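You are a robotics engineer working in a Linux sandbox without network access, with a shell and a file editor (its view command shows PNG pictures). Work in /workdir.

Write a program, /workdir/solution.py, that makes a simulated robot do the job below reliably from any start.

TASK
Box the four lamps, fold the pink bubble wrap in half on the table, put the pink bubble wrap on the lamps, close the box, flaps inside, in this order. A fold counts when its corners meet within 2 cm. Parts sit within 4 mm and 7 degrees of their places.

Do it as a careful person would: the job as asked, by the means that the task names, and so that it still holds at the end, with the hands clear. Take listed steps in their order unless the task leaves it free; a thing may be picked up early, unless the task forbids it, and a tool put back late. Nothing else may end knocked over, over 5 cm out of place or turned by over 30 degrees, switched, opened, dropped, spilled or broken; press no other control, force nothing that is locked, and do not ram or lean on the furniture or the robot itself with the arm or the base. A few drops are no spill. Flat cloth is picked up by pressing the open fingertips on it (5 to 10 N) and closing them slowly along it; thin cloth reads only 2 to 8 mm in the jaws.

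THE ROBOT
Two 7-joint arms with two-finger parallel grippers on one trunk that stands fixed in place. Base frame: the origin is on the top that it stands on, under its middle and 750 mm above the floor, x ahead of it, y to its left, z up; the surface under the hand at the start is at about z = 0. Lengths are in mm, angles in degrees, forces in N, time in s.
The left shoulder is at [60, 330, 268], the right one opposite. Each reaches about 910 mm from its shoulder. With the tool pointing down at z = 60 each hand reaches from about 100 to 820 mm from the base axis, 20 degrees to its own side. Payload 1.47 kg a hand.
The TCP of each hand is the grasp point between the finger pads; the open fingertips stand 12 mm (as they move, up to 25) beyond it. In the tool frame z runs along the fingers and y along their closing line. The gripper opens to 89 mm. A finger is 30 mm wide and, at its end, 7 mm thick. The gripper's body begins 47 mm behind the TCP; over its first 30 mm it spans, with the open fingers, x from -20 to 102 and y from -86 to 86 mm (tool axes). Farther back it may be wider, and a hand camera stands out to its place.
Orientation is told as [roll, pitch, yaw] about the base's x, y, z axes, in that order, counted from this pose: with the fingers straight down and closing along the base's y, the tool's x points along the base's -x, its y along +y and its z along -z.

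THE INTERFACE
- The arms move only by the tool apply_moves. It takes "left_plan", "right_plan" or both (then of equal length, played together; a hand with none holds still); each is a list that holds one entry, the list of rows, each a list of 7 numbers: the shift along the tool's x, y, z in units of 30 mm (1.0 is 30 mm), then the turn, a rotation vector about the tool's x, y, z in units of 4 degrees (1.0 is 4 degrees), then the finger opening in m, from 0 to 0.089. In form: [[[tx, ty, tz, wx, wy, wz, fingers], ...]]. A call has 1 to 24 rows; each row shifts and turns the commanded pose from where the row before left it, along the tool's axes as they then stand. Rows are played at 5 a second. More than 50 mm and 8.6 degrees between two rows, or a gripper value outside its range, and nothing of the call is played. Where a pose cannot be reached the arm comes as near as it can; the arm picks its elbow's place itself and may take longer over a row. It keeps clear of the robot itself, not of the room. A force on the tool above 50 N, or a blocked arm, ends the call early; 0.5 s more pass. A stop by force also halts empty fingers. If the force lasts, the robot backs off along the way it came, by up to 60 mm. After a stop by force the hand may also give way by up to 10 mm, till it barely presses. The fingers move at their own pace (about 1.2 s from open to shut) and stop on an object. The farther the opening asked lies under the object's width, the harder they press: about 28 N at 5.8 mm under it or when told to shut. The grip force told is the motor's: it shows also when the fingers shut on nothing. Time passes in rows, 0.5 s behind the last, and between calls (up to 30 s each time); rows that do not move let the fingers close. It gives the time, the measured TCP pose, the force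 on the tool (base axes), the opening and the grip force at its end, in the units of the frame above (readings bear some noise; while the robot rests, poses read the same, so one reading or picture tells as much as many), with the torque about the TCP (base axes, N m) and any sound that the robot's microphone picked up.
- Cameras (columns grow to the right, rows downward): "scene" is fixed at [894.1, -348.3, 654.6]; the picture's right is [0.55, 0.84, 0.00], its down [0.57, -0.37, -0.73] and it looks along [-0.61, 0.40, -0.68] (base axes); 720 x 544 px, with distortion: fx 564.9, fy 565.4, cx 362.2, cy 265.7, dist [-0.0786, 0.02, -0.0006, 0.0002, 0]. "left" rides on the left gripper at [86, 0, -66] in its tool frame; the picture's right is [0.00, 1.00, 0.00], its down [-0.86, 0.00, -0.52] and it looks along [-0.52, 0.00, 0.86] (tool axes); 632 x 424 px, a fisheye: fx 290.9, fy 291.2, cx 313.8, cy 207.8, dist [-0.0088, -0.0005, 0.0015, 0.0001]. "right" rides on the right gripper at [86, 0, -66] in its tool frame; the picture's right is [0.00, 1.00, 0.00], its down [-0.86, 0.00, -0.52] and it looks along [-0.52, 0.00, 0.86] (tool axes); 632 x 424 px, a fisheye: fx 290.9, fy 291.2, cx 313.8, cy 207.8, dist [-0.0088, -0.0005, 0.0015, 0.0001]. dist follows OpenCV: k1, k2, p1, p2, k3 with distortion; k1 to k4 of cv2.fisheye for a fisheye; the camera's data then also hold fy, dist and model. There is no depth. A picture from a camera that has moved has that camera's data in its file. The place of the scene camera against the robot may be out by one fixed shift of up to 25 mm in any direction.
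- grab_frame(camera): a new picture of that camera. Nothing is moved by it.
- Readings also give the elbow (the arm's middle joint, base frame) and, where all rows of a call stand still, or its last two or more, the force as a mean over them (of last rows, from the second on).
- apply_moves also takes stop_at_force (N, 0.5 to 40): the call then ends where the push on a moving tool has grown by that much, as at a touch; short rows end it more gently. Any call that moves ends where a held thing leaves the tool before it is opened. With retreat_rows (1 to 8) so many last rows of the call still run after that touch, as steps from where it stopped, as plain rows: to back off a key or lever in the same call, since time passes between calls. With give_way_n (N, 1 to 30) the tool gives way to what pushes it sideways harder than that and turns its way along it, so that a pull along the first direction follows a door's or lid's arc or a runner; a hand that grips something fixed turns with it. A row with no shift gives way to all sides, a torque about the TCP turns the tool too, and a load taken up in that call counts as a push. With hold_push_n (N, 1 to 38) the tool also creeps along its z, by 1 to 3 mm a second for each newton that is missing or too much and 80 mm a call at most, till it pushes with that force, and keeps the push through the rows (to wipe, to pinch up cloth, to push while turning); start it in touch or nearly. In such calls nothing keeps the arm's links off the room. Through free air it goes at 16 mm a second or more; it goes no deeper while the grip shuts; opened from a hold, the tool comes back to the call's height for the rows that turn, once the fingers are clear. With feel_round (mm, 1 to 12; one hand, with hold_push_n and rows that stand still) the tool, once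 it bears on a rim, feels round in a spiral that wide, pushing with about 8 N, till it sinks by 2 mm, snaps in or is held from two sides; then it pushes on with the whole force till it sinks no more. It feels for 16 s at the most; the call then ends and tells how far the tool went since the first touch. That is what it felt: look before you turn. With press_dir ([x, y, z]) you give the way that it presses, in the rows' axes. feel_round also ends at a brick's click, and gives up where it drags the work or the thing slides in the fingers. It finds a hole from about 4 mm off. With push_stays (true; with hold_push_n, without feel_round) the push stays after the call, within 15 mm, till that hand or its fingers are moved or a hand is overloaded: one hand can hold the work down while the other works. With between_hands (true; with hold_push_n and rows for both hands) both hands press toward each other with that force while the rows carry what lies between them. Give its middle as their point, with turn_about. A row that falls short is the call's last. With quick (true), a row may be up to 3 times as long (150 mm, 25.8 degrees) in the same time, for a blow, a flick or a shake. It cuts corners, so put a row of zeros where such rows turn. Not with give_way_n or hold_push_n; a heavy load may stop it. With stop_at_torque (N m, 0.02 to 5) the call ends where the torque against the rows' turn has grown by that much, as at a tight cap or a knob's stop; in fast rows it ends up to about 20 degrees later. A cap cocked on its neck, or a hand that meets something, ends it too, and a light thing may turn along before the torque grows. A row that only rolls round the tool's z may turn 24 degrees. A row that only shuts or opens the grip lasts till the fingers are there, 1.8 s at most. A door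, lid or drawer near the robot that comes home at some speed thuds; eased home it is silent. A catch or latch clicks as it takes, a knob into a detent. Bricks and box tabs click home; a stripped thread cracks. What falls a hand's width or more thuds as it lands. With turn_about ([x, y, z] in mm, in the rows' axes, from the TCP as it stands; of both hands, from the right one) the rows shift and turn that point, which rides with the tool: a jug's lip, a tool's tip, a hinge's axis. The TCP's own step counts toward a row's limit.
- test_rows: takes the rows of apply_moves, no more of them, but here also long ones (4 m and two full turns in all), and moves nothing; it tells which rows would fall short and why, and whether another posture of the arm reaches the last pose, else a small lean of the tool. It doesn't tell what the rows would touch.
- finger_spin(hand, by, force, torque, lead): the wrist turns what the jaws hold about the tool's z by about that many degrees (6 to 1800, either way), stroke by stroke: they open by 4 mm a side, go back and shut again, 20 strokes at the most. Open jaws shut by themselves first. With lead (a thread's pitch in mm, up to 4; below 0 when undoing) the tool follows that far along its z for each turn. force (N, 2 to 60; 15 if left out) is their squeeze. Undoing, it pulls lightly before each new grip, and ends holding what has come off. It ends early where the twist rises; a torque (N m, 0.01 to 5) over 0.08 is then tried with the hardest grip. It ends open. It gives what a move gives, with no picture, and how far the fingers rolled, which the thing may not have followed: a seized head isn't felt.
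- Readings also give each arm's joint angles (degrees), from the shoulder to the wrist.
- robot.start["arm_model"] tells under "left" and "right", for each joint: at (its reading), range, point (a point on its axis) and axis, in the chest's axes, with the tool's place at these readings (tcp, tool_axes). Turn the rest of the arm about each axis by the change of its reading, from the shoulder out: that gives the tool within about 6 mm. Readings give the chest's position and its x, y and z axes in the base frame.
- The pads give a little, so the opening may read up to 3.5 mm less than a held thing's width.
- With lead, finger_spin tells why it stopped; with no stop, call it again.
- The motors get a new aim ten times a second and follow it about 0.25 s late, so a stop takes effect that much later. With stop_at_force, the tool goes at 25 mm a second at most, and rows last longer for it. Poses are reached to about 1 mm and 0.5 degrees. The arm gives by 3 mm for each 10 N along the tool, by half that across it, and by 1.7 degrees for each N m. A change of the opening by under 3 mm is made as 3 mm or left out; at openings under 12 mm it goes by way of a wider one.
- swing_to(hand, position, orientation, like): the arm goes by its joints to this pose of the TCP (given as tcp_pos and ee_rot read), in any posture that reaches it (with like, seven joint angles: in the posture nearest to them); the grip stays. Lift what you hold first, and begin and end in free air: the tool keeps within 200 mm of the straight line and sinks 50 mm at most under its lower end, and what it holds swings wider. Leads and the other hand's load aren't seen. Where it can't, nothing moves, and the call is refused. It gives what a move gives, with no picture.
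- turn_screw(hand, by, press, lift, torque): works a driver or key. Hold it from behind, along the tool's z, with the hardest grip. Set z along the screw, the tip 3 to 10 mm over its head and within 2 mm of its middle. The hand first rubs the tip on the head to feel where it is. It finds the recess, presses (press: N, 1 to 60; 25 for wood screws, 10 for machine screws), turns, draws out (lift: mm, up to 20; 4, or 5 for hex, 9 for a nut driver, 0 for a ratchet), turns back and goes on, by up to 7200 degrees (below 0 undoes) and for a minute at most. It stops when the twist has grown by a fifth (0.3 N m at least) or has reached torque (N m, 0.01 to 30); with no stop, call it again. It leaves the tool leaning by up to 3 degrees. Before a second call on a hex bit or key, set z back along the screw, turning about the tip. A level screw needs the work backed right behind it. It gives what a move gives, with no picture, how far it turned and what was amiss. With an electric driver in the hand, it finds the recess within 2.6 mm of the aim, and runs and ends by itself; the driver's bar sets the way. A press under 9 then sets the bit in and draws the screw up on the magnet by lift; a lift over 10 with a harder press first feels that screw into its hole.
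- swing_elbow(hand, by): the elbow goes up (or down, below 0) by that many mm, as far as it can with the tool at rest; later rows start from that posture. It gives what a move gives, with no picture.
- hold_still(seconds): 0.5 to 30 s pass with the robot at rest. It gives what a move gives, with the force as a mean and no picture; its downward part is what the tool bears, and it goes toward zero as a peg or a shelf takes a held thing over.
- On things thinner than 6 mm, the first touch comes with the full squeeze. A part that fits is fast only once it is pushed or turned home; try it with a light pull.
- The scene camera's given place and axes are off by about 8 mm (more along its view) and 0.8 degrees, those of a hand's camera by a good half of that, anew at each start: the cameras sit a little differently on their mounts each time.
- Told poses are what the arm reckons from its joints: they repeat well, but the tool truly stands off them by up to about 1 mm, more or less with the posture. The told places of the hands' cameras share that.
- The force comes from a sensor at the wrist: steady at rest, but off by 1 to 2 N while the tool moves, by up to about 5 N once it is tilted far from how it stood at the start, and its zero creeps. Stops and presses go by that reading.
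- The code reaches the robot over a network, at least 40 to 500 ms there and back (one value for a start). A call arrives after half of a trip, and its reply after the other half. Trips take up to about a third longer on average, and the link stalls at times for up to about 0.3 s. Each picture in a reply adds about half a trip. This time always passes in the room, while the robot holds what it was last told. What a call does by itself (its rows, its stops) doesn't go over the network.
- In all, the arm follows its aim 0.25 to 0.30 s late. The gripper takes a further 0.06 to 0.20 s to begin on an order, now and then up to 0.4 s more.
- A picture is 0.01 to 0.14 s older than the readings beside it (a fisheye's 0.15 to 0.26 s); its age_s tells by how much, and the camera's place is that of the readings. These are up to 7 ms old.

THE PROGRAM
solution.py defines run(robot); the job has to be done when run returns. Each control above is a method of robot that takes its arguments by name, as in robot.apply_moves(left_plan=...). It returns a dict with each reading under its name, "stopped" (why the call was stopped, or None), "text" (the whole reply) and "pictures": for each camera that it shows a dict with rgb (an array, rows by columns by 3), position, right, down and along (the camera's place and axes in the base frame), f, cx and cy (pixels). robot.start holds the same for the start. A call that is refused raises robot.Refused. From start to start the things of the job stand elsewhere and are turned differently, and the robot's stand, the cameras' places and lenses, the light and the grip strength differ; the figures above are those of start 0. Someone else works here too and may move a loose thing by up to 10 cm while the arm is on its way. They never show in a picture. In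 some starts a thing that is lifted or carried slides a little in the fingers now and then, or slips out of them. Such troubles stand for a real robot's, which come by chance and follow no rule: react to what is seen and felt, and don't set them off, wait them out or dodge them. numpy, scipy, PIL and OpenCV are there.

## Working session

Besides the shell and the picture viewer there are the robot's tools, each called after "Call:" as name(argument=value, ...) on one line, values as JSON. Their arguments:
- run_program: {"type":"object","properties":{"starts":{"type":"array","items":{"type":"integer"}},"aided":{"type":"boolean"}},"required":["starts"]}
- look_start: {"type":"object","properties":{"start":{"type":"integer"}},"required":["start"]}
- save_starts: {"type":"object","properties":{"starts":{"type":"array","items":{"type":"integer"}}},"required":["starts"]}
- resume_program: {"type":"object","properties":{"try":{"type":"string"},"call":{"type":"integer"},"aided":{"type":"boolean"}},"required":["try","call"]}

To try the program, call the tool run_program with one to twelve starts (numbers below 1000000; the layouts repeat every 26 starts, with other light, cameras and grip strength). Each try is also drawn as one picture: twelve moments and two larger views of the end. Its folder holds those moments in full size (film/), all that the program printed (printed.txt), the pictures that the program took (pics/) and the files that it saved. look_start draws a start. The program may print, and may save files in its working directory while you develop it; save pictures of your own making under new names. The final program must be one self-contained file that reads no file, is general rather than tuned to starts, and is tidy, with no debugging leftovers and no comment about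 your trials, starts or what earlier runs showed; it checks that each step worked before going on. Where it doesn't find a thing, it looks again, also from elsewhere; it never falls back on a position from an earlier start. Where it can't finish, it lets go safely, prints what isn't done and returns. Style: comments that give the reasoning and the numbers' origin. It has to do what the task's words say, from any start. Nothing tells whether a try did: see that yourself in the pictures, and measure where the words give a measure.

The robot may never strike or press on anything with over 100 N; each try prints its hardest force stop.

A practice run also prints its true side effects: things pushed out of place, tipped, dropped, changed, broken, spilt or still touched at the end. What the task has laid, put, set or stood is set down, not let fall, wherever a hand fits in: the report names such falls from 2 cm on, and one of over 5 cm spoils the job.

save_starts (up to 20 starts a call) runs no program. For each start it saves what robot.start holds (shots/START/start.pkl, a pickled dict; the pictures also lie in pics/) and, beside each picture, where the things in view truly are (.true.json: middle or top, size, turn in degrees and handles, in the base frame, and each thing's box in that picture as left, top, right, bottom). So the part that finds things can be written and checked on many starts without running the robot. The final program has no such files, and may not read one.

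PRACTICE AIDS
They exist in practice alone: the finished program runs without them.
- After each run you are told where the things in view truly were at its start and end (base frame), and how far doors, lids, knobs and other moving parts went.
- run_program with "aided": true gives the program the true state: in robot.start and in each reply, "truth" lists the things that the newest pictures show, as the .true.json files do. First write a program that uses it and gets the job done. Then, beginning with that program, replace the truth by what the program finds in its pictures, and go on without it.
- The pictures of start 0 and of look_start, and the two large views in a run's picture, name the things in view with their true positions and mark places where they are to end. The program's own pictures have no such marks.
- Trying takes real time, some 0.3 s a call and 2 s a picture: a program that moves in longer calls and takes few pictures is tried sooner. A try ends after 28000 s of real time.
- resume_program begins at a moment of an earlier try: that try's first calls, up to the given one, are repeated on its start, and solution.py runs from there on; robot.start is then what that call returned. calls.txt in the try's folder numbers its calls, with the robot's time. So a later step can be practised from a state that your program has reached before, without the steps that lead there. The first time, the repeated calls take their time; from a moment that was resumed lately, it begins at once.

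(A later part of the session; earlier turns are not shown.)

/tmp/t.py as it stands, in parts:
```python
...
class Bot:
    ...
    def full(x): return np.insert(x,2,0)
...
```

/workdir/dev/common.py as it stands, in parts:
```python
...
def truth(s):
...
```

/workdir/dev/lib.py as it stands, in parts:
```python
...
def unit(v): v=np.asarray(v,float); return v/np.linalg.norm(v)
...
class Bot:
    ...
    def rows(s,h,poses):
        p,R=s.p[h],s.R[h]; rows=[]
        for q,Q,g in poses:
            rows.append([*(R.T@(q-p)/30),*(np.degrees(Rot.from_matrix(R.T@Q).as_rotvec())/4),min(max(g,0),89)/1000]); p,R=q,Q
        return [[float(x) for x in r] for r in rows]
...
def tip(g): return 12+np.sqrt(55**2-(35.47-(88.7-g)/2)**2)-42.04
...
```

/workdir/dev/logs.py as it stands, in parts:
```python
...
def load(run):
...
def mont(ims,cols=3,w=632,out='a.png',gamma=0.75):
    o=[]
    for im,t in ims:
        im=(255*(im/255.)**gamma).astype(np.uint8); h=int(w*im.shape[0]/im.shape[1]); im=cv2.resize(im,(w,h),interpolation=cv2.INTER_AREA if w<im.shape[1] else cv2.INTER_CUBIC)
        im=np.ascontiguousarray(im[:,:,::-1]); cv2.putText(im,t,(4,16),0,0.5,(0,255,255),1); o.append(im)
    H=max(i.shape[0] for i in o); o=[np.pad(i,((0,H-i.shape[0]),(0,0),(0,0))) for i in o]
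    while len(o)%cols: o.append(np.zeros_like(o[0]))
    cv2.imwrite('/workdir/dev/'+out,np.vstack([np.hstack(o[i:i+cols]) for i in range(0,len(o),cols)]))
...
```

View /workdir/start0/pics/000_scene.png

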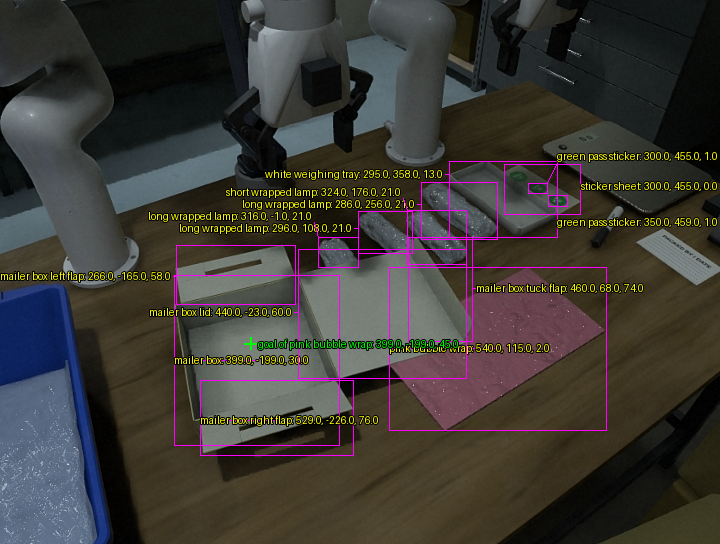

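```bash
cd /workdir/dev; cat logs.py; cat common.py; cat mont.py; cat /workdir/shots/0/pics/000_scene.true.json | head -c 6000; ls /workdir/runs | tail -20
```

```text
import pickle,glob,json,os,cv2,numpy as np
def load(run):
    d=glob.glob(f'/workdir/runs/{run}')[0]
    L=pickle.load(open(d+'/log.pkl','rb')); fs=sorted(glob.glob(d+'/pics/*.png'),key=lambda f:int(os.path.basename(f).split('_')[0]))
    fs=[f for f in fs if not os.path.basename(f).startswith('000_')]
    assert len(fs)>=len(L),(len(fs),len(L))
    for e,f in zip(L,fs):
        assert e['cam'] in os.path.basename(f),(e['cam'],f)
        e['file']=f; e['pic']=json.load(open(f[:-4]+'.json')); e['pic']['rgb']=cv2.imread(f)[:,:,::-1].copy()
    return L
def mont(ims,cols=3,w=632,out='a.png',gamma=0.75):
    o=[]
    for im,t in ims:
        im=(255*(im/255.)**gamma).astype(np.uint8); h=int(w*im.shape[0]/im.shape[1]); im=cv2.resize(im,(w,h),interpolation=cv2.INTER_AREA if w<im.shape[1] else cv2.INTER_CUBIC)
        im=np.ascontiguousarray(im[:,:,::-1]); cv2.putText(im,t,(4,16),0,0.5,(0,255,255),1); o.append(im)
    H=max(i.shape[0] for i in o); o=[np.pad(i,((0,H-i.shape[0]),(0,0),(0,0))) for i in o]
    while len(o)%cols: o.append(np.zeros_like(o[0]))
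    cv2.imwrite('/workdir/dev/'+out,np.vstack([np.hstack(o[i:i+cols]) for i in range(0,len(o),cols)]))
if __name__=='__main__':
    import sys
    ims=[]
    for r in sys.argv[1].split(','):
        for e in load(r):
            if e['tag'] in sys.argv[2].split(','): ims.append((e['pic']['rgb'],r[-8:]+' '+e['tag']+' '+e['cam']))
    mont(ims,int(sys.argv[3]),int(sys.argv[4]))
import pickle, json, numpy as np, cv2
def load(s):
    d=pickle.load(open(f'/workdir/shots/{s}/start.pkl','rb'))
    return d
def truth(s):
    out={}; lamps=[]
    for c in ('scene','left','right'):
        for t in json.load(open(f'/workdir/shots/{s}/pics/000_{c}.true.json'))['things']:
            if 'wrapped lamp' in t['name']:
                if not any(l['centre']==t['centre'] for l in lamps): lamps.append(t)
            else: out.setdefault(t['name'],t)
    out['L']=sorted(lamps,key=lambda t:t['centre'][1])
    return out
import sys,glob,cv2,numpy as np,os
# usage: mont.py run first last [cam] [cols] [w] -> dev/a.png
run=sys.argv[1]; run=sorted(glob.glob('/workdir/runs/*'))[-1] if run=='last' else glob.glob(f'/workdir/runs/{run}*')[0]
fs=sorted(glob.glob(run+'/pics/*.png'))
a,b=int(sys.argv[2]),int(sys.argv[3]); cam=sys.argv[4] if len(sys.argv)>4 else 'all'
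cols=int(sys.argv[5]) if len(sys.argv)>5 else 3; w=int(sys.argv[6]) if len(sys.argv)>6 else 560
if cam!='all': fs=[f for f in fs if any(c in os.path.basename(f) for c in cam.split(','))]
fs=fs[a:b or None] if a<0 else [f for f in fs if a<=int(os.path.basename(f).split('_')[0])<=b]
crop=[int(x) for x in sys.argv[7].split(',')] if len(sys.argv)>7 else None
ims=[]
for f in fs:
    im=cv2.imread(f)
    if crop: im=im[crop[1]:crop[3],crop[0]:crop[2]]
    im=(255*(im/255.)**0.75).astype(np.uint8)
    h=int(w*im.shape[0]/im.shape[1]); im=cv2.resize(im,(w,h),interpolation=cv2.INTER_AREA if w<im.shape[1] else cv2.INTER_CUBIC)
    cv2.putText(im,os.path.basename(f)[:-4],(4,16),0,0.55,(0,255,255),1); ims.append(im)
H=max(i.shape[0] for i in ims); ims=[np.pad(i,((0,H-i.shape[0]),(0,0),(0,0))) for i in ims]
while len(ims)%cols: ims.append(np.zeros_like(ims[0]))
cv2.imwrite('/workdir/dev/a.png',np.vstack([np.hstack(ims[i:i+cols]) for i in range(0,len(ims),cols)])); print(run,len(fs))
{"time_s": 0.0, "things": [{"name": "mailer box", "centre": [399.0, -199.0, 30.0], "size": [200.0, 182.0, 60.0], "yaw": -13.0, "tilt": 0, "foot_top_z": [0.0, 60.0], "box": [174, 275, 339, 445]}, {"name": "long wrapped lamp", "centre": [286.0, 256.0, 21.0], "size": [51.0, 170.0, 42.0], "yaw": -87.0, "tilt": 0, "foot_top_z": [0.0, 42.0], "box": [421, 182, 497, 239]}, {"name": "short wrapped lamp", "centre": [324.0, 176.0, 21.0], "size": [44.0, 134.0, 42.0], "yaw": -92.0, "tilt": 0, "foot_top_z": [0.0, 42.0], "box": [407, 210, 466, 264]}, {"name": "long wrapped lamp", "centre": [296.0, 108.0, 21.0], "size": [40.0, 171.0, 42.0], "yaw": -88.0, "tilt": 0, "foot_top_z": [0.0, 42.0], "box": [358, 211, 412, 253]}, {"name": "long wrapped lamp", "centre": [316.0, -1.0, 21.0], "size": [51.0, 158.0, 42.0], "yaw": -100.0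, "tilt": 0, "foot_top_z": [0.0, 42.0], "box": [318, 237, 358, 267]}, {"name": "pink bubble wrap", "centre": [540.0, 115.0, 2.0], "corners": [[622.0, -40.0, 2.0], [622.0, 270.0, 2.0], [458.0, 270.0, 2.0], [458.0, -40.0, 3.0]], "top_z": 3.0, "own_corners": [[458.0, 270.0, 2.0], [458.0, -40.0, 3.0], [622.0, -40.0, 2.0], [622.0, 270.0, 2.0]], "lies_open": 1.0, "box": [389, 267, 606, 430]}, {"name": "table", "top": [350.0, 50.0, 0.0], "size": [1460.0, 800.0], "yaw": -90.0}, {"name": "lamps", "top": [399.0, -199.0, 45.0], "size": [190.0, 172.0], "yaw": -13.0}, {"name": "mailer box lid", "centre": [440.0, -23.0, 60.0], "handles": [[458.0, 55.0, 58.0]], "moves": "turns", "axis": [-0.97, 0.23, 0.0], "pivot": [420.0, -110.0, 62.0], "now": 180.9, "shut_open": [0.0, 180.0], "box": [298, 249, 466, 378]}, {"name": "mailer box left flap", "centre": [266.0, -165.0, 58.0], "handles": [[233.0, -160.0, 57.0]], "moves": "turns", "axis": [-0.23, -0.97, 0.0], "pivot": [302.0, -176.0, 58.0], "now": 180.1, "shut_open": [0.0, 180.0], "box": [176, 245, 295, 304]}, {"name": "mailer box tuck flap", "centre": [460.0, 68.0, 74.0], "handles": [[462.0, 71.0, 80.0]], "moves": "turns", "axis": [0.97, -0.23, 0.0], "pivot": [460.0, 62.0, 60.0], "now": 68.0, "shut_open": [90.0, 0.0], "box": [408, 237, 472, 341]}, {"name": "mailer box right flap", "centre": [529.0, -226.0, 76.0], "handles": [[557.0, -236.0, 90.0]], "moves": "turns", "axis": [0.23, 0.97, 0.0], "pivot": [496.0, -221.0, 58.0], "now": 152.1, "shut_open": [0.0, 180.0], "box": [200, 380, 353, 455]}, {"name": "white weighing tray", "centre": [295.0, 358.0, 13.0], "size": [100.0, 200.0, 25.0], "yaw": -90.0, "tilt": 0, "foot_top_z": [0.0, 25.0], "box": [449, 161, 557, 237]}, {"name": "green pass sticker", "centre": [350.0, 459.0, 1.0], "size": [36.0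, 36.0, 0.0], "yaw": -70.0, "tilt": 0, "foot_top_z": [1.0, 1.0], "box": [548, 195, 567, 206]}, {"name": "green pass sticker", "centre": [300.0, 455.0, 1.0], "size": [36.0, 36.0, 0.0], "yaw": -80.0, "tilt": 0, "foot_top_z": [1.0, 1.0], "box": [528, 183, 547, 193]}, {"name": "sticker sheet", "centre": [300.0, 455.0, 0.0], "size": [70.0, 160.0, 0.0], "yaw": -86.0, "tilt": 0, "foot_top_z": [0.0, 0.0], "box": [504, 164, 580, 214]}]}036_start20
036_start4
036_start6
037_start20
037_start22
037_start24
037_start6
037_start9
038_start12
038_start18
038_start20
038_start4
039_start12
040_start12
041_start2
041_start20
041_start27
041_start38
041_start4
041_start6
```

```bash
cd /workdir/dev; python3 logs.py 041_start2,041_start20,041_start27 survey,wall 4 480
```

```text
(no output)
```

View /workdir/dev/a.png

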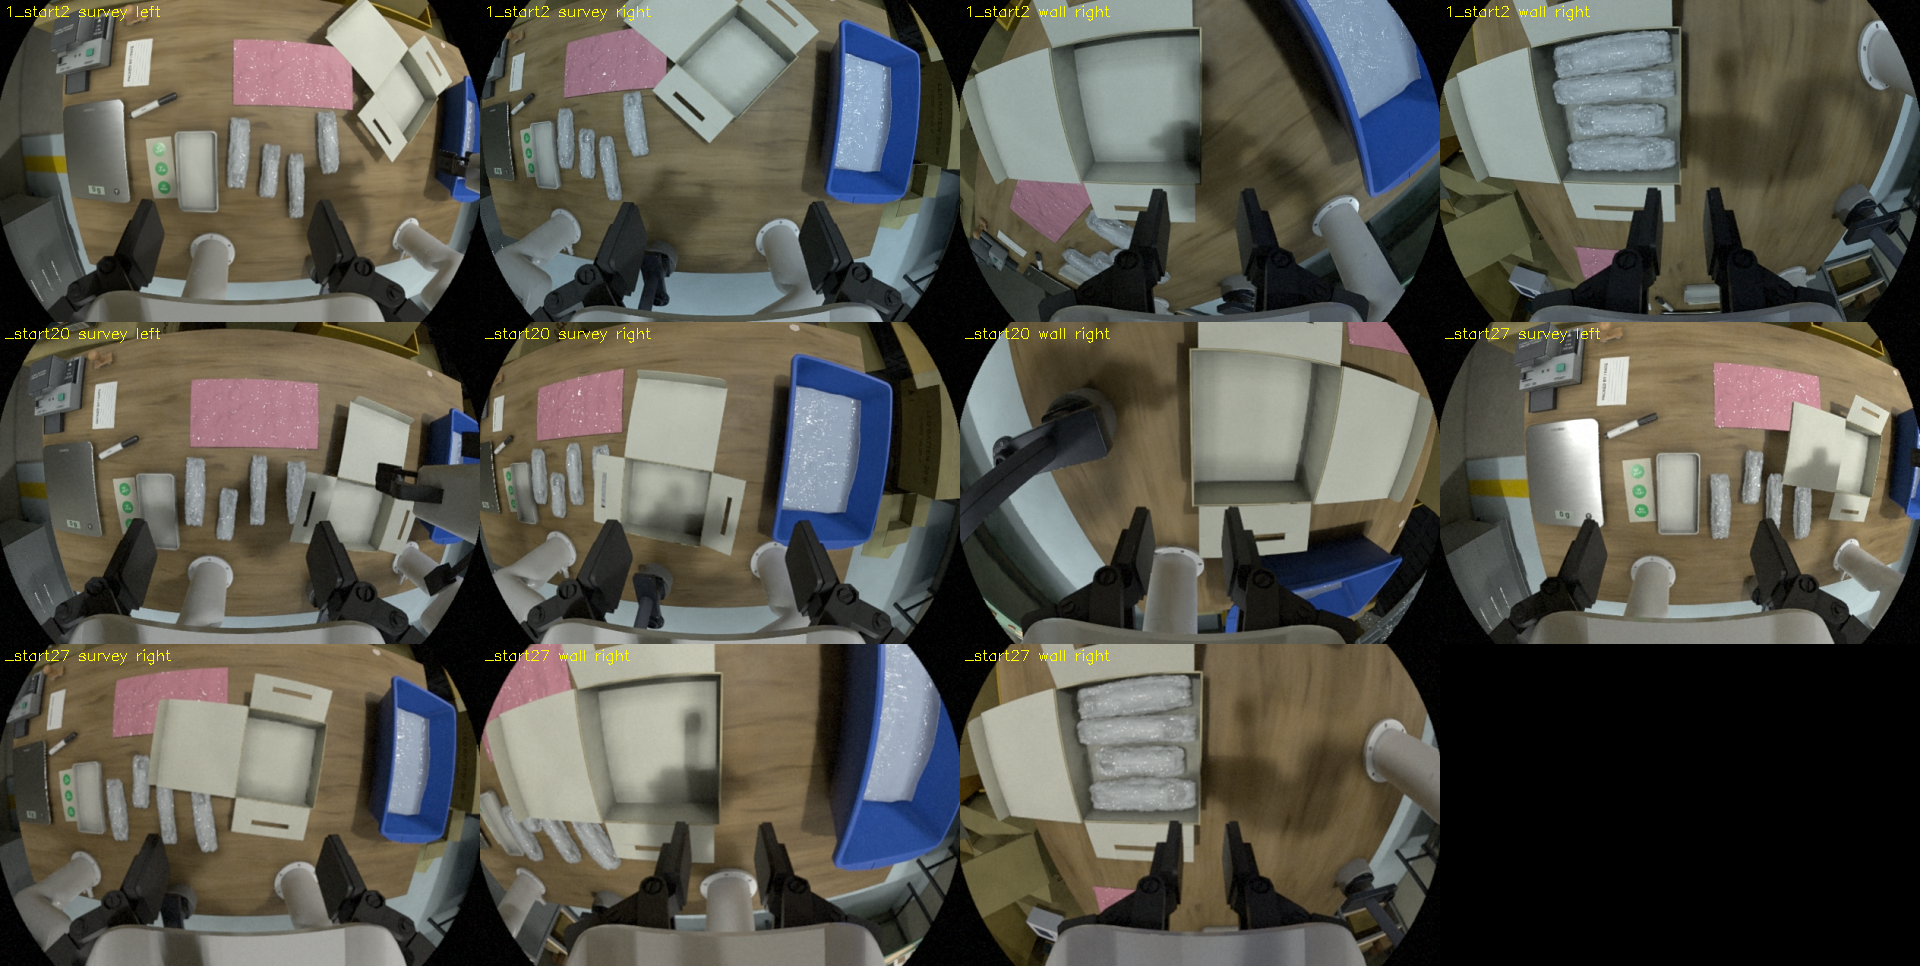

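```bash
cd /workdir/dev; python3 logs.py 041_start4 empty,empty2,lamps,prelamp158,heldlamp158,two,heldlamp171,three,four 3 632; python3 - <<'E'
import logs
L=logs.load('041_start4')
print([ (e['tag'],e['cam'][0]) for e in L])
print({k:v for k,v in L[0]['pic'].items() if k!='rgb'})
import pickle
d=pickle.load(open('/workdir/shots/0/start.pkl','rb')); print(d.keys()); print({k:v for k,v in d['pictures']['left'].items() if k!='rgb'})
E
```

```text
[('survey', 'l'), ('survey', 'r'), ('wall', 'r'), ('cal0', 'r'), ('cal1', 'r'), ('cal2', 'r'), ('cal3', 'r'), ('empty', 'r'), ('empty2', 'r'), ('cal0', 'l'), ('cal1', 'l'), ('cal2', 'l'), ('cal3', 'l'), ('lamps', 'l'), ('prelamp158', 'r'), ('heldlamp158', 'r'), ('prelamp170', 'l'), ('heldlamp170', 'l'), ('two', 'l'), ('prelamp171', 'r'), ('heldlamp171', 'r'), ('three', 'r'), ('prelamp134', 'l'), ('heldlamp134', 'l'), ('four', 'l'), ('prepinch', 'l'), ('foldtop', 'l'), ('foldfront', 'l'), ('wall', 'r'), ('atF', 'r'), ('prenose', 'l'), ('hang', 'l'), ('inbox', 'r'), ('flaps', 'r'), ('lid12', 'r'), ('flat', 'r'), ('in', 'r'), ('shutfront', 'r'), ('shutside', 'r')]
{'position': [421.3, 259.8, 520.1], 'right': [0.0026, -1.0, 0.0012], 'down': [-0.985, -0.0023, 0.1724], 'along': [-0.1724, -0.0016, -0.985], 'f': 290.9, 'cx': 313.8, 'cy': 207.8, 'fy': 291.2, 'dist': [-0.0088, -0.0005, 0.0015, 0.0001], 'model': 'fisheye', 'age_s': 0.192}
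dict_keys(['stopped', 'text', 'clock', 'left_tcp_pos', 'left_ee_rot', 'left_ft_force', 'left_moment', 'left_grip_width', 'left_grasp_force', 'left_joint angles', 'left_elbow', 'right_tcp_pos', 'right_ee_rot', 'right_ft_force', 'right_moment', 'right_grip_width', 'right_grasp_force', 'right_joint angles', 'right_elbow', 'chest position', 'chest axes', 'pictures', 'arm_model'])
{'position': array([289.6, 271.3, 401.1]), 'right': array([-1.5e-03,  1.0e+00, -7.0e-04]), 'down': array([0.8555, 0.0016, 0.5178]), 'along': array([ 5.178e-01,  2.000e-04, -8.555e-01]), 'f': 290.9, 'cx': 313.8, 'cy': 207.8, 'fy': 291.2, 'dist': array([-0.0088, -0.0005,  0.0015,  0.0001]), 'model': 'fisheye', 'age_s': 0.195}
```

View /workdir/dev/a.png

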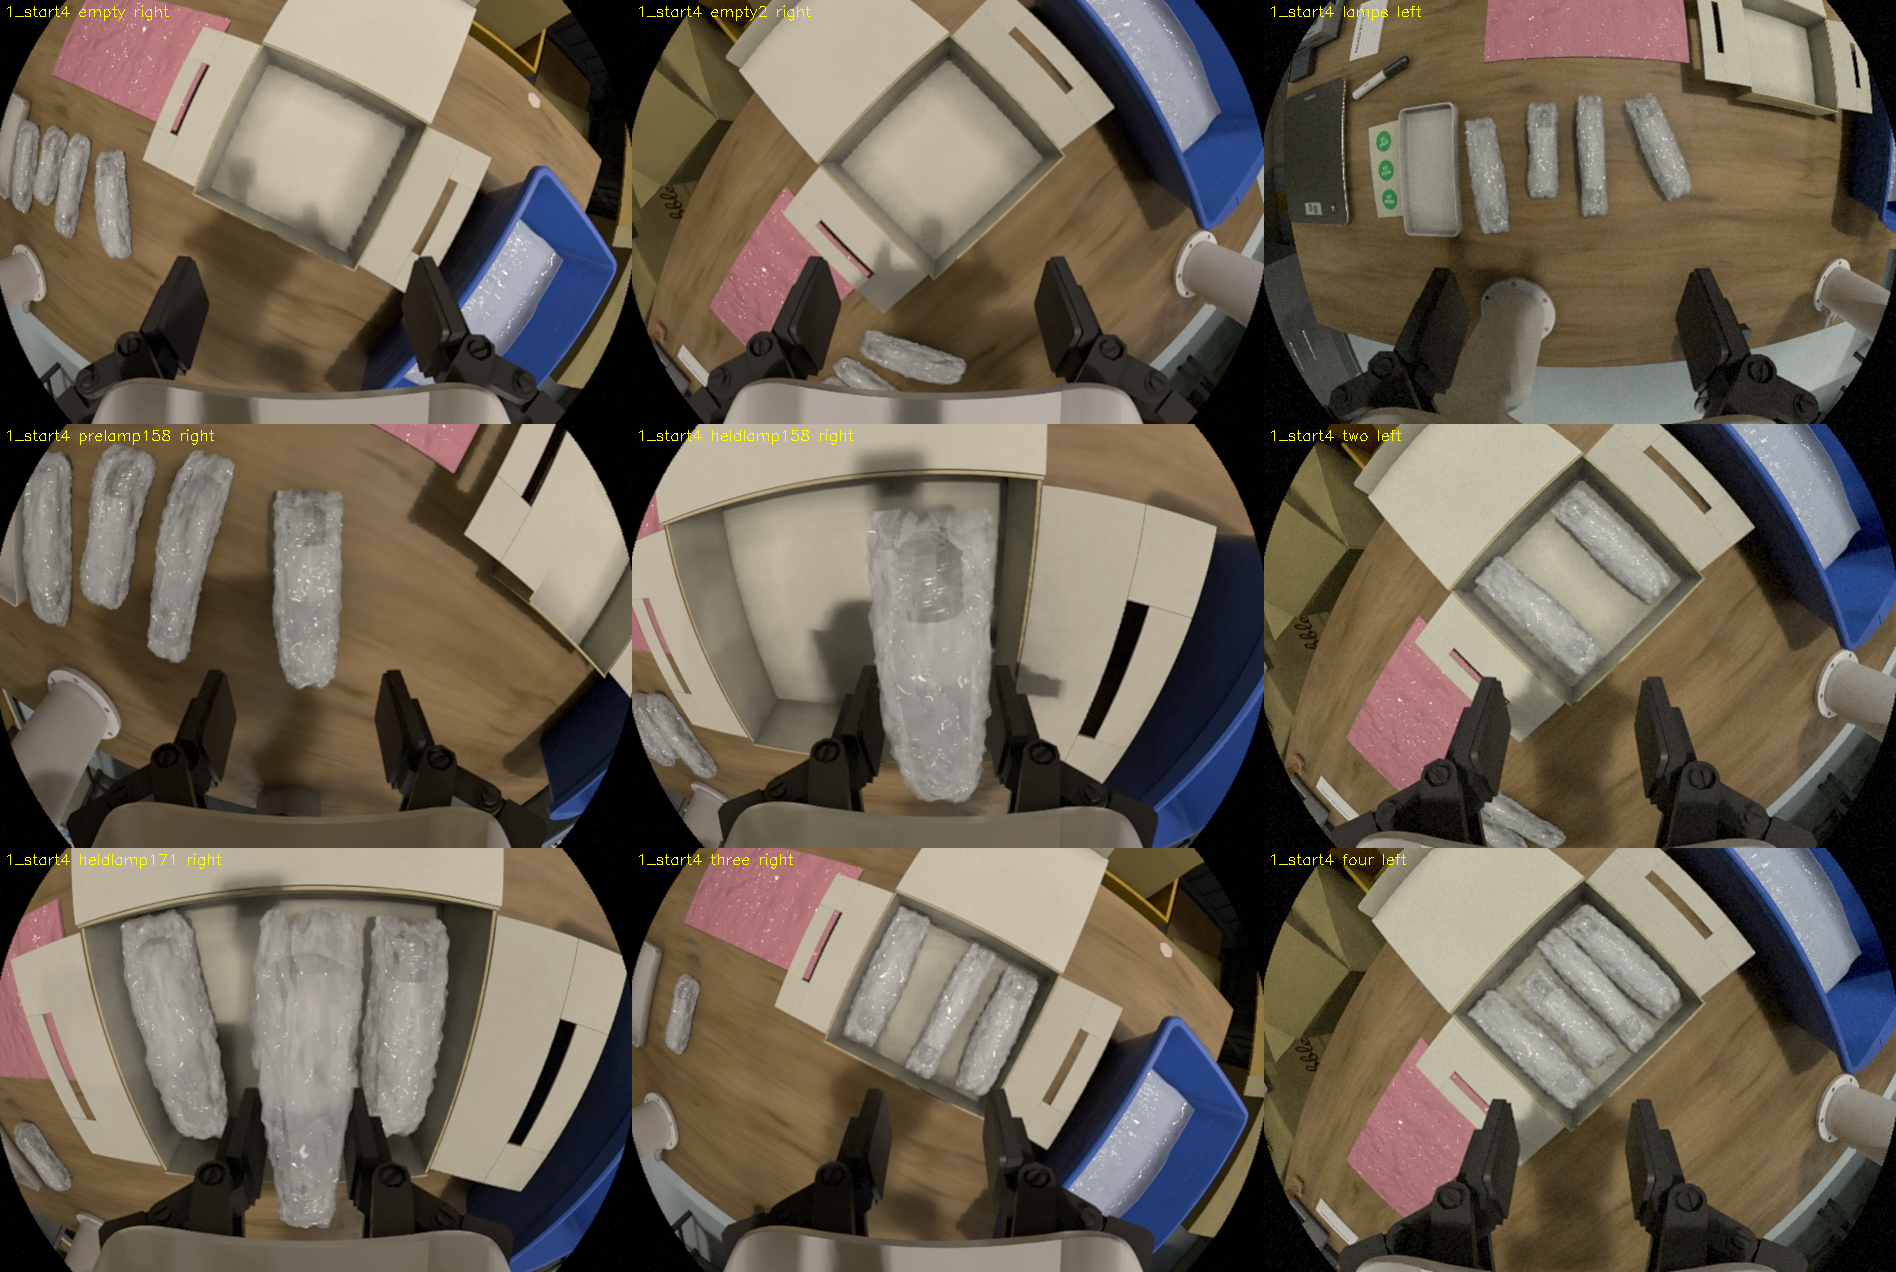

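```bash
cd /workdir/dev; cat > cstat.py <<'E'
import numpy as np, cv2, common
np.set_printoptions(precision=2,suppress=True,linewidth=200)
def proj(pic,P):
    P=np.asarray(P,float)-np.array(pic['position']); x=P@np.array(pic['right']); y=P@np.array(pic['down']); z=P@np.array(pic['along'])
    r=np.hypot(x,y)+1e-9; th=np.arctan2(r,z); k=pic['dist']; td=th*(1+k[0]*th**2+k[1]*th**4+k[2]*th**6+k[3]*th**8)
    return np.stack([pic['cx']+pic['f']*td*x/r,pic['cy']+pic['fy']*td*y/r],-1),th
def col(pic,P):
    q,th=proj(pic,P); ok=(q[:,0]>5)&(q[:,0]<625)&(q[:,1]>5)&(q[:,1]<250)&(th<0.95)
    if ok.sum()<5: return np.full(3,np.nan)
    c=cv2.blur(pic['rgb'].astype(np.float32),(3,3))[q[ok,1].astype(int),q[ok,0].astype(int)]+2
    return np.array([np.median(np.log(c[:,0]/c[:,1])),np.median(np.log(c[:,2]/c[:,1])),np.median(c[:,1])])
rng=np.random.default_rng(0)
for s in range(40):
    d=common.load(s); T=common.truth(s)
    for h in('left','right'):
        pic=d['pictures'][h]; y0=T['table']['top'][1] if 'table' in T else 0
        w=np.array(T['pink bubble wrap']['centre'])
        wood=col(pic,np.c_[rng.uniform(640,700,200)+w[0]-540,rng.uniform(-100,200,200)+w[1],np.zeros(200)])
        wrap=col(pic,w+np.c_[rng.uniform(-70,70,200),rng.uniform(0,140,200),np.zeros(200)])
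        lid=col(pic,np.array(T['mailer box lid']['centre'])+np.c_[rng.uniform(-50,50,(200,2)),np.zeros(200)])
        lamp=col(pic,np.vstack([np.array(l['centre'])+np.c_[rng.uniform(-50,50,50),rng.uniform(-6,6,50),np.full(50,15)] for l in T['L']]))
        if s%2==0: print(s,h[0],'wood',wood,'| rel wrap',(wrap-wood)[:2],'%.1f'%(wrap[2]/wood[2]),'lid',(lid-wood)[:2],'%.1f'%(lid[2]/wood[2]),'lamp',(lamp-wood)[:2],'%.1f'%(lamp[2]/wood[2]))
E
python3 cstat.py
```

```text
0 l wood [nan nan nan] | rel wrap [nan nan] nan lid [nan nan] nan lamp [nan nan] nan
0 r wood [nan nan nan] | rel wrap [nan nan] nan lid [nan nan] nan lamp [nan nan] nan
2 l wood [nan nan nan] | rel wrap [nan nan] nan lid [nan nan] nan lamp [nan nan] nan
2 r wood [nan nan nan] | rel wrap [nan nan] nan lid [nan nan] nan lamp [nan nan] nan
4 l wood [ 0.24 -0.5  88.33] | rel wrap [0.27 0.53] 1.1 lid [nan nan] nan lamp [-0.23  0.43] 1.4
4 r wood [ 0.28 -0.54 86.  ] | rel wrap [0.27 0.58] 1.2 lid [-0.21  0.35] 0.9 lamp [-0.21  0.33] 1.2
6 l wood [nan nan nan] | rel wrap [nan nan] nan lid [nan nan] nan lamp [nan nan] nan
6 r wood [ 0.25 -0.53 68.  ] | rel wrap [0.28 0.59] 1.2 lid [-0.22  0.39] 2.4 lamp [-0.24  0.48] 1.5
8 l wood [ 0.19 -0.42 93.67] | rel wrap [0.28 0.51] 1.1 lid [-0.19  0.32] 2.1 lamp [-0.23  0.41] 1.5
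8 r wood [ 0.18 -0.45 70.44] | rel wrap [0.28 0.58] 1.2 lid [-0.21  0.38] 2.2 lamp [-0.24  0.48] 1.6
10 l wood [nan nan nan] | rel wrap [nan nan] nan lid [nan nan] nan lamp [nan nan] nan
10 r wood [nan nan nan] | rel wrap [nan nan] nan lid [nan nan] nan lamp [nan nan] nan
12 l wood [nan nan nan] | rel wrap [nan nan] nan lid [nan nan] nan lamp [nan nan] nan
12 r wood [ 0.16 -0.46 68.33] | rel wrap [0.29 0.57] 1.1 lid [-0.21  0.35] 1.4 lamp [-0.24  0.46] 1.6
14 l wood [nan nan nan] | rel wrap [nan nan] nan lid [nan nan] nan lamp [nan nan] nan
14 r wood [nan nan nan] | rel wrap [nan nan] nan lid [nan nan] nan lamp [nan nan] nan
16 l wood [nan nan nan] | rel wrap [nan nan] nan lid [nan nan] nan lamp [nan nan] nan
16 r wood [ 0.19 -0.46 76.56] | rel wrap [0.28 0.57] 1.2 lid [-0.22  0.35] 0.9 lamp [-0.23  0.39] 1.0
18 l wood [nan nan nan] | rel wrap [nan nan] nan lid [nan nan] nan lamp [nan nan] nan
18 r wood [nan nan nan] | rel wrap [nan nan] nan lid [nan nan] nan lamp [nan nan] nan
20 l wood [ 0.17 -0.4  95.78] | rel wrap [0.27 0.52] 1.1 lid [-0.2   0.32] 2.3 lamp [-0.23  0.41] 1.5
20 r wood [ 0.18 -0.48 74.83] | rel wrap [0.28 0.58] 1.2 lid [-0.21  0.38] 2.4 lamp [-0.24  0.46] 1.5
22 l wood [nan nan nan] | rel wrap [nan nan] nan lid [nan nan] nan lamp [nan nan] nan
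22 r wood [ 0.18 -0.45 71.5 ] | rel wrap [0.29 0.59] 1.2 lid [-0.2   0.38] 2.2 lamp [-0.24  0.48] 1.7
24 l wood [nan nan nan] | rel wrap [nan nan] nan lid [nan nan] nan lamp [nan nan] nan
24 r wood [ 0.18 -0.42 61.11] | rel wrap [0.29 0.57] 1.2 lid [-0.21  0.37] 2.2 lamp [-0.24  0.46] 1.6
26 l wood [nan nan nan] | rel wrap [nan nan] nan lid [nan nan] nan lamp [nan nan] nan
26 r wood [ 0.23 -0.51 70.56] | rel wrap [0.29 0.59] 1.1 lid [-0.21  0.39] 2.1 lamp [-0.23  0.46] 1.5
28 l wood [nan nan nan] | rel wrap [nan nan] nan lid [nan nan] nan lamp [nan nan] nan
28 r wood [ 0.2  -0.46 79.  ] | rel wrap [0.28 0.56] 1.1 lid [nan nan] nan lamp [-0.24  0.46] 1.6
30 l wood [ 0.26 -0.46 84.11] | rel wrap [0.26 0.54] 1.1 lid [-0.2  0.3] 1.0 lamp [-0.23  0.43] 1.4
30 r wood [ 0.16 -0.46 95.33] | rel wrap [0.27 0.56] 1.2 lid [-0.2   0.33] 1.1 lamp [-0.2   0.32] 1.2
32 l wood [nan nan nan] | rel wrap [nan nan] nan lid [nan nan] nan lamp [nan nan] nan
32 r wood [ 0.22 -0.48 65.22] | rel wrap [0.28 0.58] 1.2 lid [-0.21  0.38] 2.2 lamp [-0.25  0.48] 1.6
34 l wood [nan nan nan] | rel wrap [nan nan] nan lid [nan nan] nan lamp [nan nan] nan
34 r wood [nan nan nan] | rel wrap [nan nan] nan lid [nan nan] nan lamp [nan nan] nan
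36 l wood [nan nan nan] | rel wrap [nan nan] nan lid [nan nan] nan lamp [nan nan] nan
36 r wood [ 0.17 -0.42 88.22] | rel wrap [0.27 0.55] 1.1 lid [-0.2   0.35] 2.0 lamp [-0.23  0.45] 1.6
38 l wood [nan nan nan] | rel wrap [nan nan] nan lid [nan nan] nan lamp [nan nan] nan
38 r wood [nan nan nan] | rel wrap [nan nan] nan lid [nan nan] nan lamp [nan nan] nan
```

```bash
cd /workdir/dev; cat > vis.py <<'E'
import numpy as np, cv2
from scipy.spatial.transform import Rotation as Rot
from scipy.optimize import least_squares
from lib import *
def dirv(a): return np.array([np.cos(np.radians(a)),np.sin(np.radians(a)),0.])
def sind(a): return np.sin(np.radians(a))
def cosd(a): return np.cos(np.radians(a))
PINK,CARD,FILM,WOOD=np.array([.28,.56]),np.array([-.21,.355]),np.array([-.235,.46]),np.zeros(2)
def chroma(rgb):
    c=np.log(rgb+2.0); return np.stack([c[...,0]-c[...,1],c[...,2]-c[...,1]],-1)
class Eye:
    def __init__(s): s.mount=np.zeros(6); s.wood=np.array([.2,-.47])
    def balance(s,v):
        c=chroma(cv2.blur(v.rgb,(5,5)))[20:250:3,120:510:3].reshape(-1,2)
        w=np.array([.2,-.47])
        for r in (.25,.15,.1,.1): w=np.median(c[np.linalg.norm(c-w,axis=1)<r],0)
        s.wood=w
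class View:
    def __init__(s,eye,pic,p,R,g):
        s.eye=eye; s.rgb=pic['rgb'].astype(np.float32); s.pic=pic; s.p=p; s.R=R; s.g=g
        s.o=np.array(pic['position'],float); s.A=Rot.from_matrix(np.column_stack([pic['right'],pic['down'],pic['along']])).as_matrix()
        s.free=s.mask()
    def pose(s,m=None):
        m=s.eye.mount if m is None else m
        return s.o+s.A@m[:3], s.A@Rot.from_rotvec(np.radians(m[3:])).as_matrix()
    def project(s,P,m=None):
        o,A=s.pose(m); c=(np.asarray(P,float)-o)@A; r=np.hypot(c[...,0],c[...,1])+1e-9; t=np.arctan2(r,c[...,2]); k=s.pic['dist']
        d=t*(1+k[0]*t**2+k[1]*t**4+k[2]*t**6+k[3]*t**8)/r
        return np.stack([s.pic['cx']+s.pic['f']*d*c[...,0],s.pic['cy']+s.pic['fy']*d*c[...,1]],-1)
    def rays(s,q):
        q=np.asarray(q,float); x=(q[...,0]-s.pic['cx'])/s.pic['f']; y=(q[...,1]-s.pic['cy'])/s.pic['fy']; d=np.hypot(x,y)+1e-9; t=d.copy(); k=s.pic['dist']
        for _ in range(3): t=d/(1+k[0]*t**2+k[1]*t**4+k[2]*t**6+k[3]*t**8)
        return np.stack([np.sin(t)*x/d,np.sin(t)*y/d,np.cos(t)],-1)@s.pose()[1].T
    def onplane(s,q,z):
        o=s.pose()[0]; d=s.rays(q); return o+d*((z-o[2])/d[...,2])[...,None]
    def mask(s):
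        H,W=s.rgb.shape[:2]; m=np.zeros((H,W),np.uint8); cv2.circle(m,(int(s.pic['cx']),int(s.pic['cy'])),int(s.pic['f']*1.04),1,-1)
        g=s.g/2; e=tip(s.g)
        for sg in(-1,1):
            for pts in ([(x,y,z) for x in(-19,19) for y,z in((g-3,e+3),(g+12,e+3),(g+21,e-30),(g-3,e-45))],
                        [(x,y,z) for x in(-19,24) for y,z in((g+3,e-30),(g+30,e-30),(95,-47),(g+3,-50))]):
                q=s.project(s.p+(np.array(pts)*[1,sg,1])@s.R.T); cv2.fillConvexPoly(m,cv2.convexHull(q.astype(np.int32)),0)
        m[375:]=0; m[:2]=0
        return m
    def sample(s,q,im=None):
        im=s.rgb if im is None else im; q=np.asarray(q,np.float32); f=q.reshape(-1,2); n=len(f); w=1024
        f=np.pad(f,((0,-n%w),(0,0))).reshape(-1,w,2)
        o=cv2.remap(im,f[...,0],f[...,1],cv2.INTER_LINEAR,borderValue=0)
        return o.reshape(-1,*im.shape[2:])[:n].reshape(*q.shape[:-1],*im.shape[2:])
    def tint(s,rgb): return chroma(rgb)-s.eye.wood
    def like(s,rgb,ref,r):
        return np.clip(1.5-np.linalg.norm(s.tint(rgb)-ref,axis=-1)/r,0,1)
    def edges(s,P,T,N,score,reach):
        """P points on the outline, T along it, N outward"""
        q=s.project(P); t=s.project(P+T)-q; t/=np.linalg.norm(t,axis=1)[:,None]+1e-9; n=np.c_[-t[:,1],t[:,0]]
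        n*=np.sign(((s.project(P+N)-q)*n).sum(1))[:,None]
        d=np.arange(-reach-4,reach+4.1,.5); Q=q[:,None]+n[:,None]*d[None,:,None]
        S=sum(s.sample(Q+t[:,None]*k) for k in(-1.5,-.5,.5,1.5))/4; free=s.sample(Q,s.free)>0
        f=np.pad(np.cumsum(score(S),1),((0,0),(1,0))); i=np.arange(8,len(d)-8)
        r=((f[:,i-1]-f[:,i-8])-(f[:,i+9]-f[:,i+2]))/7
        r=np.where(free[:,i-8]&free[:,i]&free[:,i+8],r,0)
        k=np.argmax(r-.2*np.abs(d[i])/reach,1); rows=np.arange(len(P)); ok=r[rows,k]>.45; k=i[k]
        for _ in range(2):
            k=np.clip(k,8,len(d)-9); W=S[rows[:,None],k[:,None]+np.arange(-8,9)]
            a,b=W[:,:4].mean(1),W[:,-4:].mean(1); u=((W[:,4:13]-b[:,None])*(a-b)[:,None]).sum(2)/(((a-b)**2).sum(1)[:,None]+1)
            off=d[k]+(np.clip(u,-.2,1.2).sum(1)-4.5)*.5; k=np.round((off-d[0])*2).astype(int)
        return ok,q+n*off[:,None],n
def outline(segs,step):
    """segs: (a,b,outward)"""
    P,T,N,I=[],[],[],[]
    for j,(a,b,n,cnt) in enumerate(segs):
        a,b=np.asarray(a,float),np.asarray(b,float); k=(np.arange(cnt)+.5)/cnt
        P.append(a+(b-a)*k[:,None]); T+=[unit(b-a)]*cnt; N+=[n]*cnt; I+=[j]*cnt
    return np.vstack(P),np.array(T),np.array(N,float),np.array(I)
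def sheet(x,z=3):
    c=np.array([x[0],x[1],z]); u,v=dirv(x[2]),dirv(x[2]+90); a,b=x[3]/2,x[4]/2
    return outline([(c+u*sg*a-v*(b-6),c+u*sg*a+v*(b-6),u*sg,30) for sg in(-1,1)]+[(c+v*sg*b-u*(a-6),c+v*sg*b+u*(a-6),v*sg,18) for sg in(-1,1)],0)
def fit(views,model,x0,sig,score,reaches=(10,4,3),mount=None,prior=None):
    x=np.array(x0,float); x0=x.copy(); sig=np.array(sig,float); eye=views[0].eye; n=len(x)
    for reach in reaches:
        P,T,N,I=model(x); obs=[v.edges(P,T,N,lambda S:score(v,S),reach) for v in views]
        def res(y):
            P=model(y[:n])[0]; m=y[n:] if mount is not None else None
            return np.concatenate([((v.project(P[ok],m)-q[ok])*nn[ok]).sum(1) for v,(ok,q,nn) in zip(views,obs)])
        y0=np.r_[x0,np.zeros(6)] if mount is not None else x0; sg=np.r_[sig,mount] if mount is not None else sig
        y=np.r_[x,eye.mount] if mount is not None else x
        for it in range(5):
            r=res(y); J=np.stack([(res(y+np.eye(len(y))[i]*.05)-r)/.05 for i in range(len(y))],1)
            w=1/(1+(r/max(.7,reach/2**(it+1)))**2)**2 if it or reach<5 else np.ones(len(r))
            y=y-np.linalg.solve(J.T@(J*w[:,None])+np.diag(sg**-2.),J.T@(w*r)+(y-y0)/sg**2)
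        x=y[:n]
        if mount is not None: eye.mount=y[n:]
    return x,res(y),obs
E
cat > t1.py <<'E'
from vis import *
import logs,pickle
np.set_printoptions(precision=2,suppress=True,linewidth=200)
out={}
for run in ('041_start2','041_start4','041_start6','041_start20','041_start27','041_start38'):
    L=logs.load(run)
    for h in('left','right'):
        eye=Eye(); E=[e for e in L if e['cam']==h and e['tag'].startswith('cal')]
        if not E: continue
        V=[View(eye,e['pic'],e['p'],e['R'],e['g']) for e in E]
        e=[e for e in L if e['cam']==h and e['tag']=='survey'][0]; eye.balance(View(eye,e['pic'],e['p'],e['R'],e['g']))
        C=np.array(E[0]['truth']['pink bubble wrap']['own_corners']); c=C.mean(0)
        x,r,obs=fit(V,sheet,[c[0],c[1],0,165,310],[50,50,20,5,5],lambda v,S:v.like(S,PINK,.25),mount=[4,4,4,.5,.5,.5])
        print(run,h[0],len(V),'err',x[:2]-c[:2],x[2:],'mount',eye.mount,'n',len(r),'mad %.2f'%np.median(abs(r)),eye.wood)
        out[run,h]=(eye.mount,eye.wood)
pickle.dump(out,open('mounts.pkl','wb'))
E
python3 t1.py
```

```text
041_start2 l 4 err [0.07 0.26] [ -0.06 163.47 308.06] mount [ 1.23 -2.95 -7.96 -0.25  0.25 -0.13] n 371 mad 0.20 [ 0.17 -0.42]
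041_start2 r 4 err [ 0.94 -1.24] [ -0.21 164.61 309.99] mount [-0.97 -1.91 -2.12 -0.34 -0.42  0.29] n 335 mad 0.13 [ 0.07 -0.33]
041_start4 l 4 err [ 0.88 -1.81] [  0.36 164.49 309.98] mount [ 3.29 -1.95  3.79 -0.37 -0.2  -0.11] n 358 mad 0.18 [ 0.23 -0.48]
041_start4 r 4 err [-1.57 -1.89] [ -0.11 163.14 307.64] mount [ 4.31  1.82 -4.61  0.05  0.24  0.2 ] n 288 mad 0.16 [ 0.26 -0.45]
041_start6 l 4 err [0.08 0.65] [ -0.01 163.67 308.57] mount [ 1.7  -1.8  -2.22 -0.77 -0.24 -0.21] n 365 mad 0.23 [ 0.19 -0.42]
041_start6 r 4 err [-0.66  0.25] [  0.29 163.97 308.86] mount [-0.78 -2.85 -5.88 -0.42  0.41  0.68] n 325 mad 0.17 [ 0.23 -0.43]
041_start20 l 4 err [-0.03  1.29] [ -0.3  163.89 308.77] mount [ 3.02  0.42 -2.67 -0.03  0.35 -0.19] n 366 mad 0.17 [ 0.17 -0.4 ]
041_start20 r 4 err [-0.72 -0.58] [  0.04 164.27 309.44] mount [ 5.84  1.63 -1.    0.04  0.36  0.08] n 319 mad 0.13 [ 0.16 -0.39]
041_start27 l 4 err [-0.56  0.72] [  0.15 163.8  308.06] mount [ 0.18 -1.29 -8.45 -0.13  0.43  0.03] n 372 mad 0.20 [ 0.17 -0.39]
041_start27 r 4 err [ 0.67 -0.61] [ -0.78 164.02 308.44] mount [-2.91  4.2  -8.23  0.04 -0.03  0.26] n 365 mad 0.15 [ 0.2  -0.42]
041_start38 l 4 err [-1.27 -0.26] [  0.26 164.97 310.23] mount [-0.61 -1.48  5.77  0.07  0.09 -0.18] n 363 mad 0.19 [ 0.17 -0.39]
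041_start38 r 4 err [-0.39 -0.63] [ -0.1  164.97 310.27] mount [ 0.14 -0.04  3.39  0.06  0.46  0.41] n 357 mad 0.16 [ 0.18 -0.38]
```

```bash
cd /workdir/dev; sed -i 's/\[50,50,20,5,5\]/[50,50,20,.3,.3]/; s/c\[1\],0,165,310/c[1],0,164.7,309.7/' t1.py; python3 t1.py; cat > t2.py <<'E'
from vis import *
import logs,pickle
np.set_printoptions(precision=1,suppress=True,linewidth=200)
M=pickle.load(open('mounts.pkl','rb'))
def box(x,cam=None):
    c=np.array([x[0],x[1],0]); u,v=dirv(x[2]),dirv(x[2]+90); S=[]
    wl,f0,f1,fw,fr,s0,s1,t0,t1=x[6:15]
    H=c+v*91+Z*62; e=-v*cosd(x[3])+Z*sind(x[3])
    for sg in(-1,1): S.append((H+u*sg*wl+e*8,H+u*sg*wl+e*170,u*sg,16))
    for sg,a in((-1,x[4]),(1,x[5])):
        o=c+u*sg*100+Z*58; e=-u*sg*cosd(a)+Z*sind(a)
        S+=[(o+v*f0+e*8,o+v*f0+e*70,-v,10),(o+v*f1+e*12,o+v*f1+e*70,v,10),(o+v*(f0+5)+e*fw,o+v*(f1-5)+e*fw,e,16)]
        S+=[(o+v*(t0+4)+e*s0,o+v*(t1-4)+e*s0,e,8),(o+v*(t0+4)+e*s1,o+v*(t1-4)+e*s1,-e,8),(o+v*t0+e*(s0+3),o+v*t0+e*(s1-3),v,2),(o+v*t1+e*(s0+3),o+v*t1+e*(s1-3),-v,2)]
    S.append((c-v*fr-u*95+Z*60,c-v*fr+u*95+Z*60,-v,20))
    return outline(S,0)
ims=[]
for run in ('041_start2','041_start4','041_start6','041_start20','041_start27','041_start38'):
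    L=logs.load(run); h='right'
    eye=Eye(); eye.mount,eye.wood=M[run,h]; E=[e for e in L if e['cam']==h and e['tag'].startswith('empty')]
    V=[View(eye,e['pic'],e['p'],e['R'],e['g']) for e in E]; T=E[0]['truth']; b=T['mailer box']
    x0=[*b['centre'][:2],b['yaw'],T['mailer box lid']['now'],T['mailer box left flap']['now'],T['mailer box right flap']['now'],100,-82,88,74,91,42,54,-42,48]
    x,r,obs=fit(V,box,x0,[20,20,5,.1,.1,.1]+[10]*9,lambda v,S:v.like(S,CARD,.17),reaches=(6,4,3))
    print(run,x[:6]-x0[:6],x[6:],len(r),'%.2f'%np.median(abs(r)))
    for v,(ok,q,n) in zip(V,obs):
        im=cv2.resize(v.rgb,None,fx=2,fy=2,interpolation=cv2.INTER_CUBIC).clip(0,255).astype(np.uint8); im[cv2.resize(v.free,None,fx=2,fy=2)==0]//=2
        for p in v.project(box(x)[0]): cv2.circle(im,tuple((p*2+.5).astype(int)),1,(255,0,0),-1)
        for p in q[ok]: cv2.circle(im,tuple((p*2+.5).astype(int)),1,(0,255,0),-1)
        ims.append((im,run))
logs.mont(ims[2:4],2,1000)
E
python3 t2.py
```

```text
041_start2 l 4 err [0.05 0.27] [ -0.04 164.54 309.72] mount [ 1.31 -2.52 -9.7  -0.23  0.24 -0.14] n 371 mad 0.21 [ 0.17 -0.42]
041_start2 r 4 err [ 0.9  -1.28] [ -0.2  164.59 309.76] mount [-1.05 -1.94 -1.98 -0.34 -0.41  0.29] n 335 mad 0.14 [ 0.07 -0.33]
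041_start4 l 4 err [ 0.87 -1.8 ] [  0.38 164.54 309.79] mount [ 3.34 -1.88  3.87 -0.36 -0.2  -0.14] n 358 mad 0.18 [ 0.23 -0.48]
041_start4 r 4 err [-0.86 -0.95] [ -0.06 164.5  309.76] mount [ 4.11  2.55 -6.74  0.11  0.27  0.16] n 288 mad 0.15 [ 0.26 -0.45]
041_start6 l 4 err [0.07 0.71] [  0.02 164.55 309.75] mount [ 1.8  -1.49 -3.56 -0.76 -0.25 -0.24] n 364 mad 0.24 [ 0.19 -0.42]
041_start6 r 4 err [-0.41  0.55] [  0.31 164.59 309.73] mount [-0.91 -2.57 -6.82 -0.4   0.42  0.67] n 325 mad 0.16 [ 0.23 -0.43]
041_start20 l 4 err [-0.04  1.28] [ -0.28 164.53 309.74] mount [ 3.03  0.67 -3.65 -0.02  0.35 -0.21] n 366 mad 0.18 [ 0.17 -0.4 ]
041_start20 r 4 err [-0.61 -0.46] [  0.06 164.58 309.75] mount [ 5.76  1.72 -1.41  0.04  0.38  0.07] n 319 mad 0.13 [ 0.16 -0.39]
041_start27 l 4 err [-0.51  0.68] [  0.14 164.66 309.66] mount [ 0.3  -0.92 -9.98 -0.11  0.41  0.04] n 372 mad 0.19 [ 0.17 -0.39]
041_start27 r 4 err [ 0.77 -0.55] [ -0.78 164.68 309.66] mount [-2.93  4.43 -9.4   0.04 -0.03  0.26] n 365 mad 0.15 [ 0.2  -0.42]
041_start38 l 4 err [-1.29 -0.24] [  0.26 164.7  309.72] mount [-0.63 -1.6   6.23  0.07  0.09 -0.18] n 363 mad 0.18 [ 0.17 -0.39]
041_start38 r 4 err [-0.44 -0.65] [ -0.09 164.7  309.72] mount [ 0.09 -0.17  3.87  0.05  0.47  0.41] n 357 mad 0.15 [ 0.18 -0.38]
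041_start2 [ 1.  -1.  -0.2 -0.   0.  -0. ] [ 99.8 -81.8  87.4  76.1  90.9  43.   54.1 -39.7  46.3] 274 0.11
041_start4 [-0.6 -0.7 -0.1 -0.   0.  -0. ] [ 99.6 -81.8  87.2  75.9  90.9  42.8  53.8 -39.8  46.1] 279 0.12
041_start6 [-0.4  0.7  0.3 -0.   0.  -0. ] [ 99.8 -81.9  87.2  76.   90.9  42.6  53.8 -39.8  46.2] 279 0.15
041_start20 [ 0.4  0.1 -0.1 -0.   0.  -0. ] [ 99.7 -81.9  87.2  76.   90.8  42.8  54.  -39.8  46.4] 276 0.10
041_start27 [-0.4 -0.2 -0.7 -0.   0.  -0. ] [ 99.7 -81.8  87.2  76.   91.   42.9  53.9 -39.6  46.1] 278 0.18
041_start38 [-1.4 -0.2 -0.   0.   0.  -0. ] [ 99.5 -82.   87.3  76.2  91.   42.8  53.8 -39.8  46.2] 286 0.15
```

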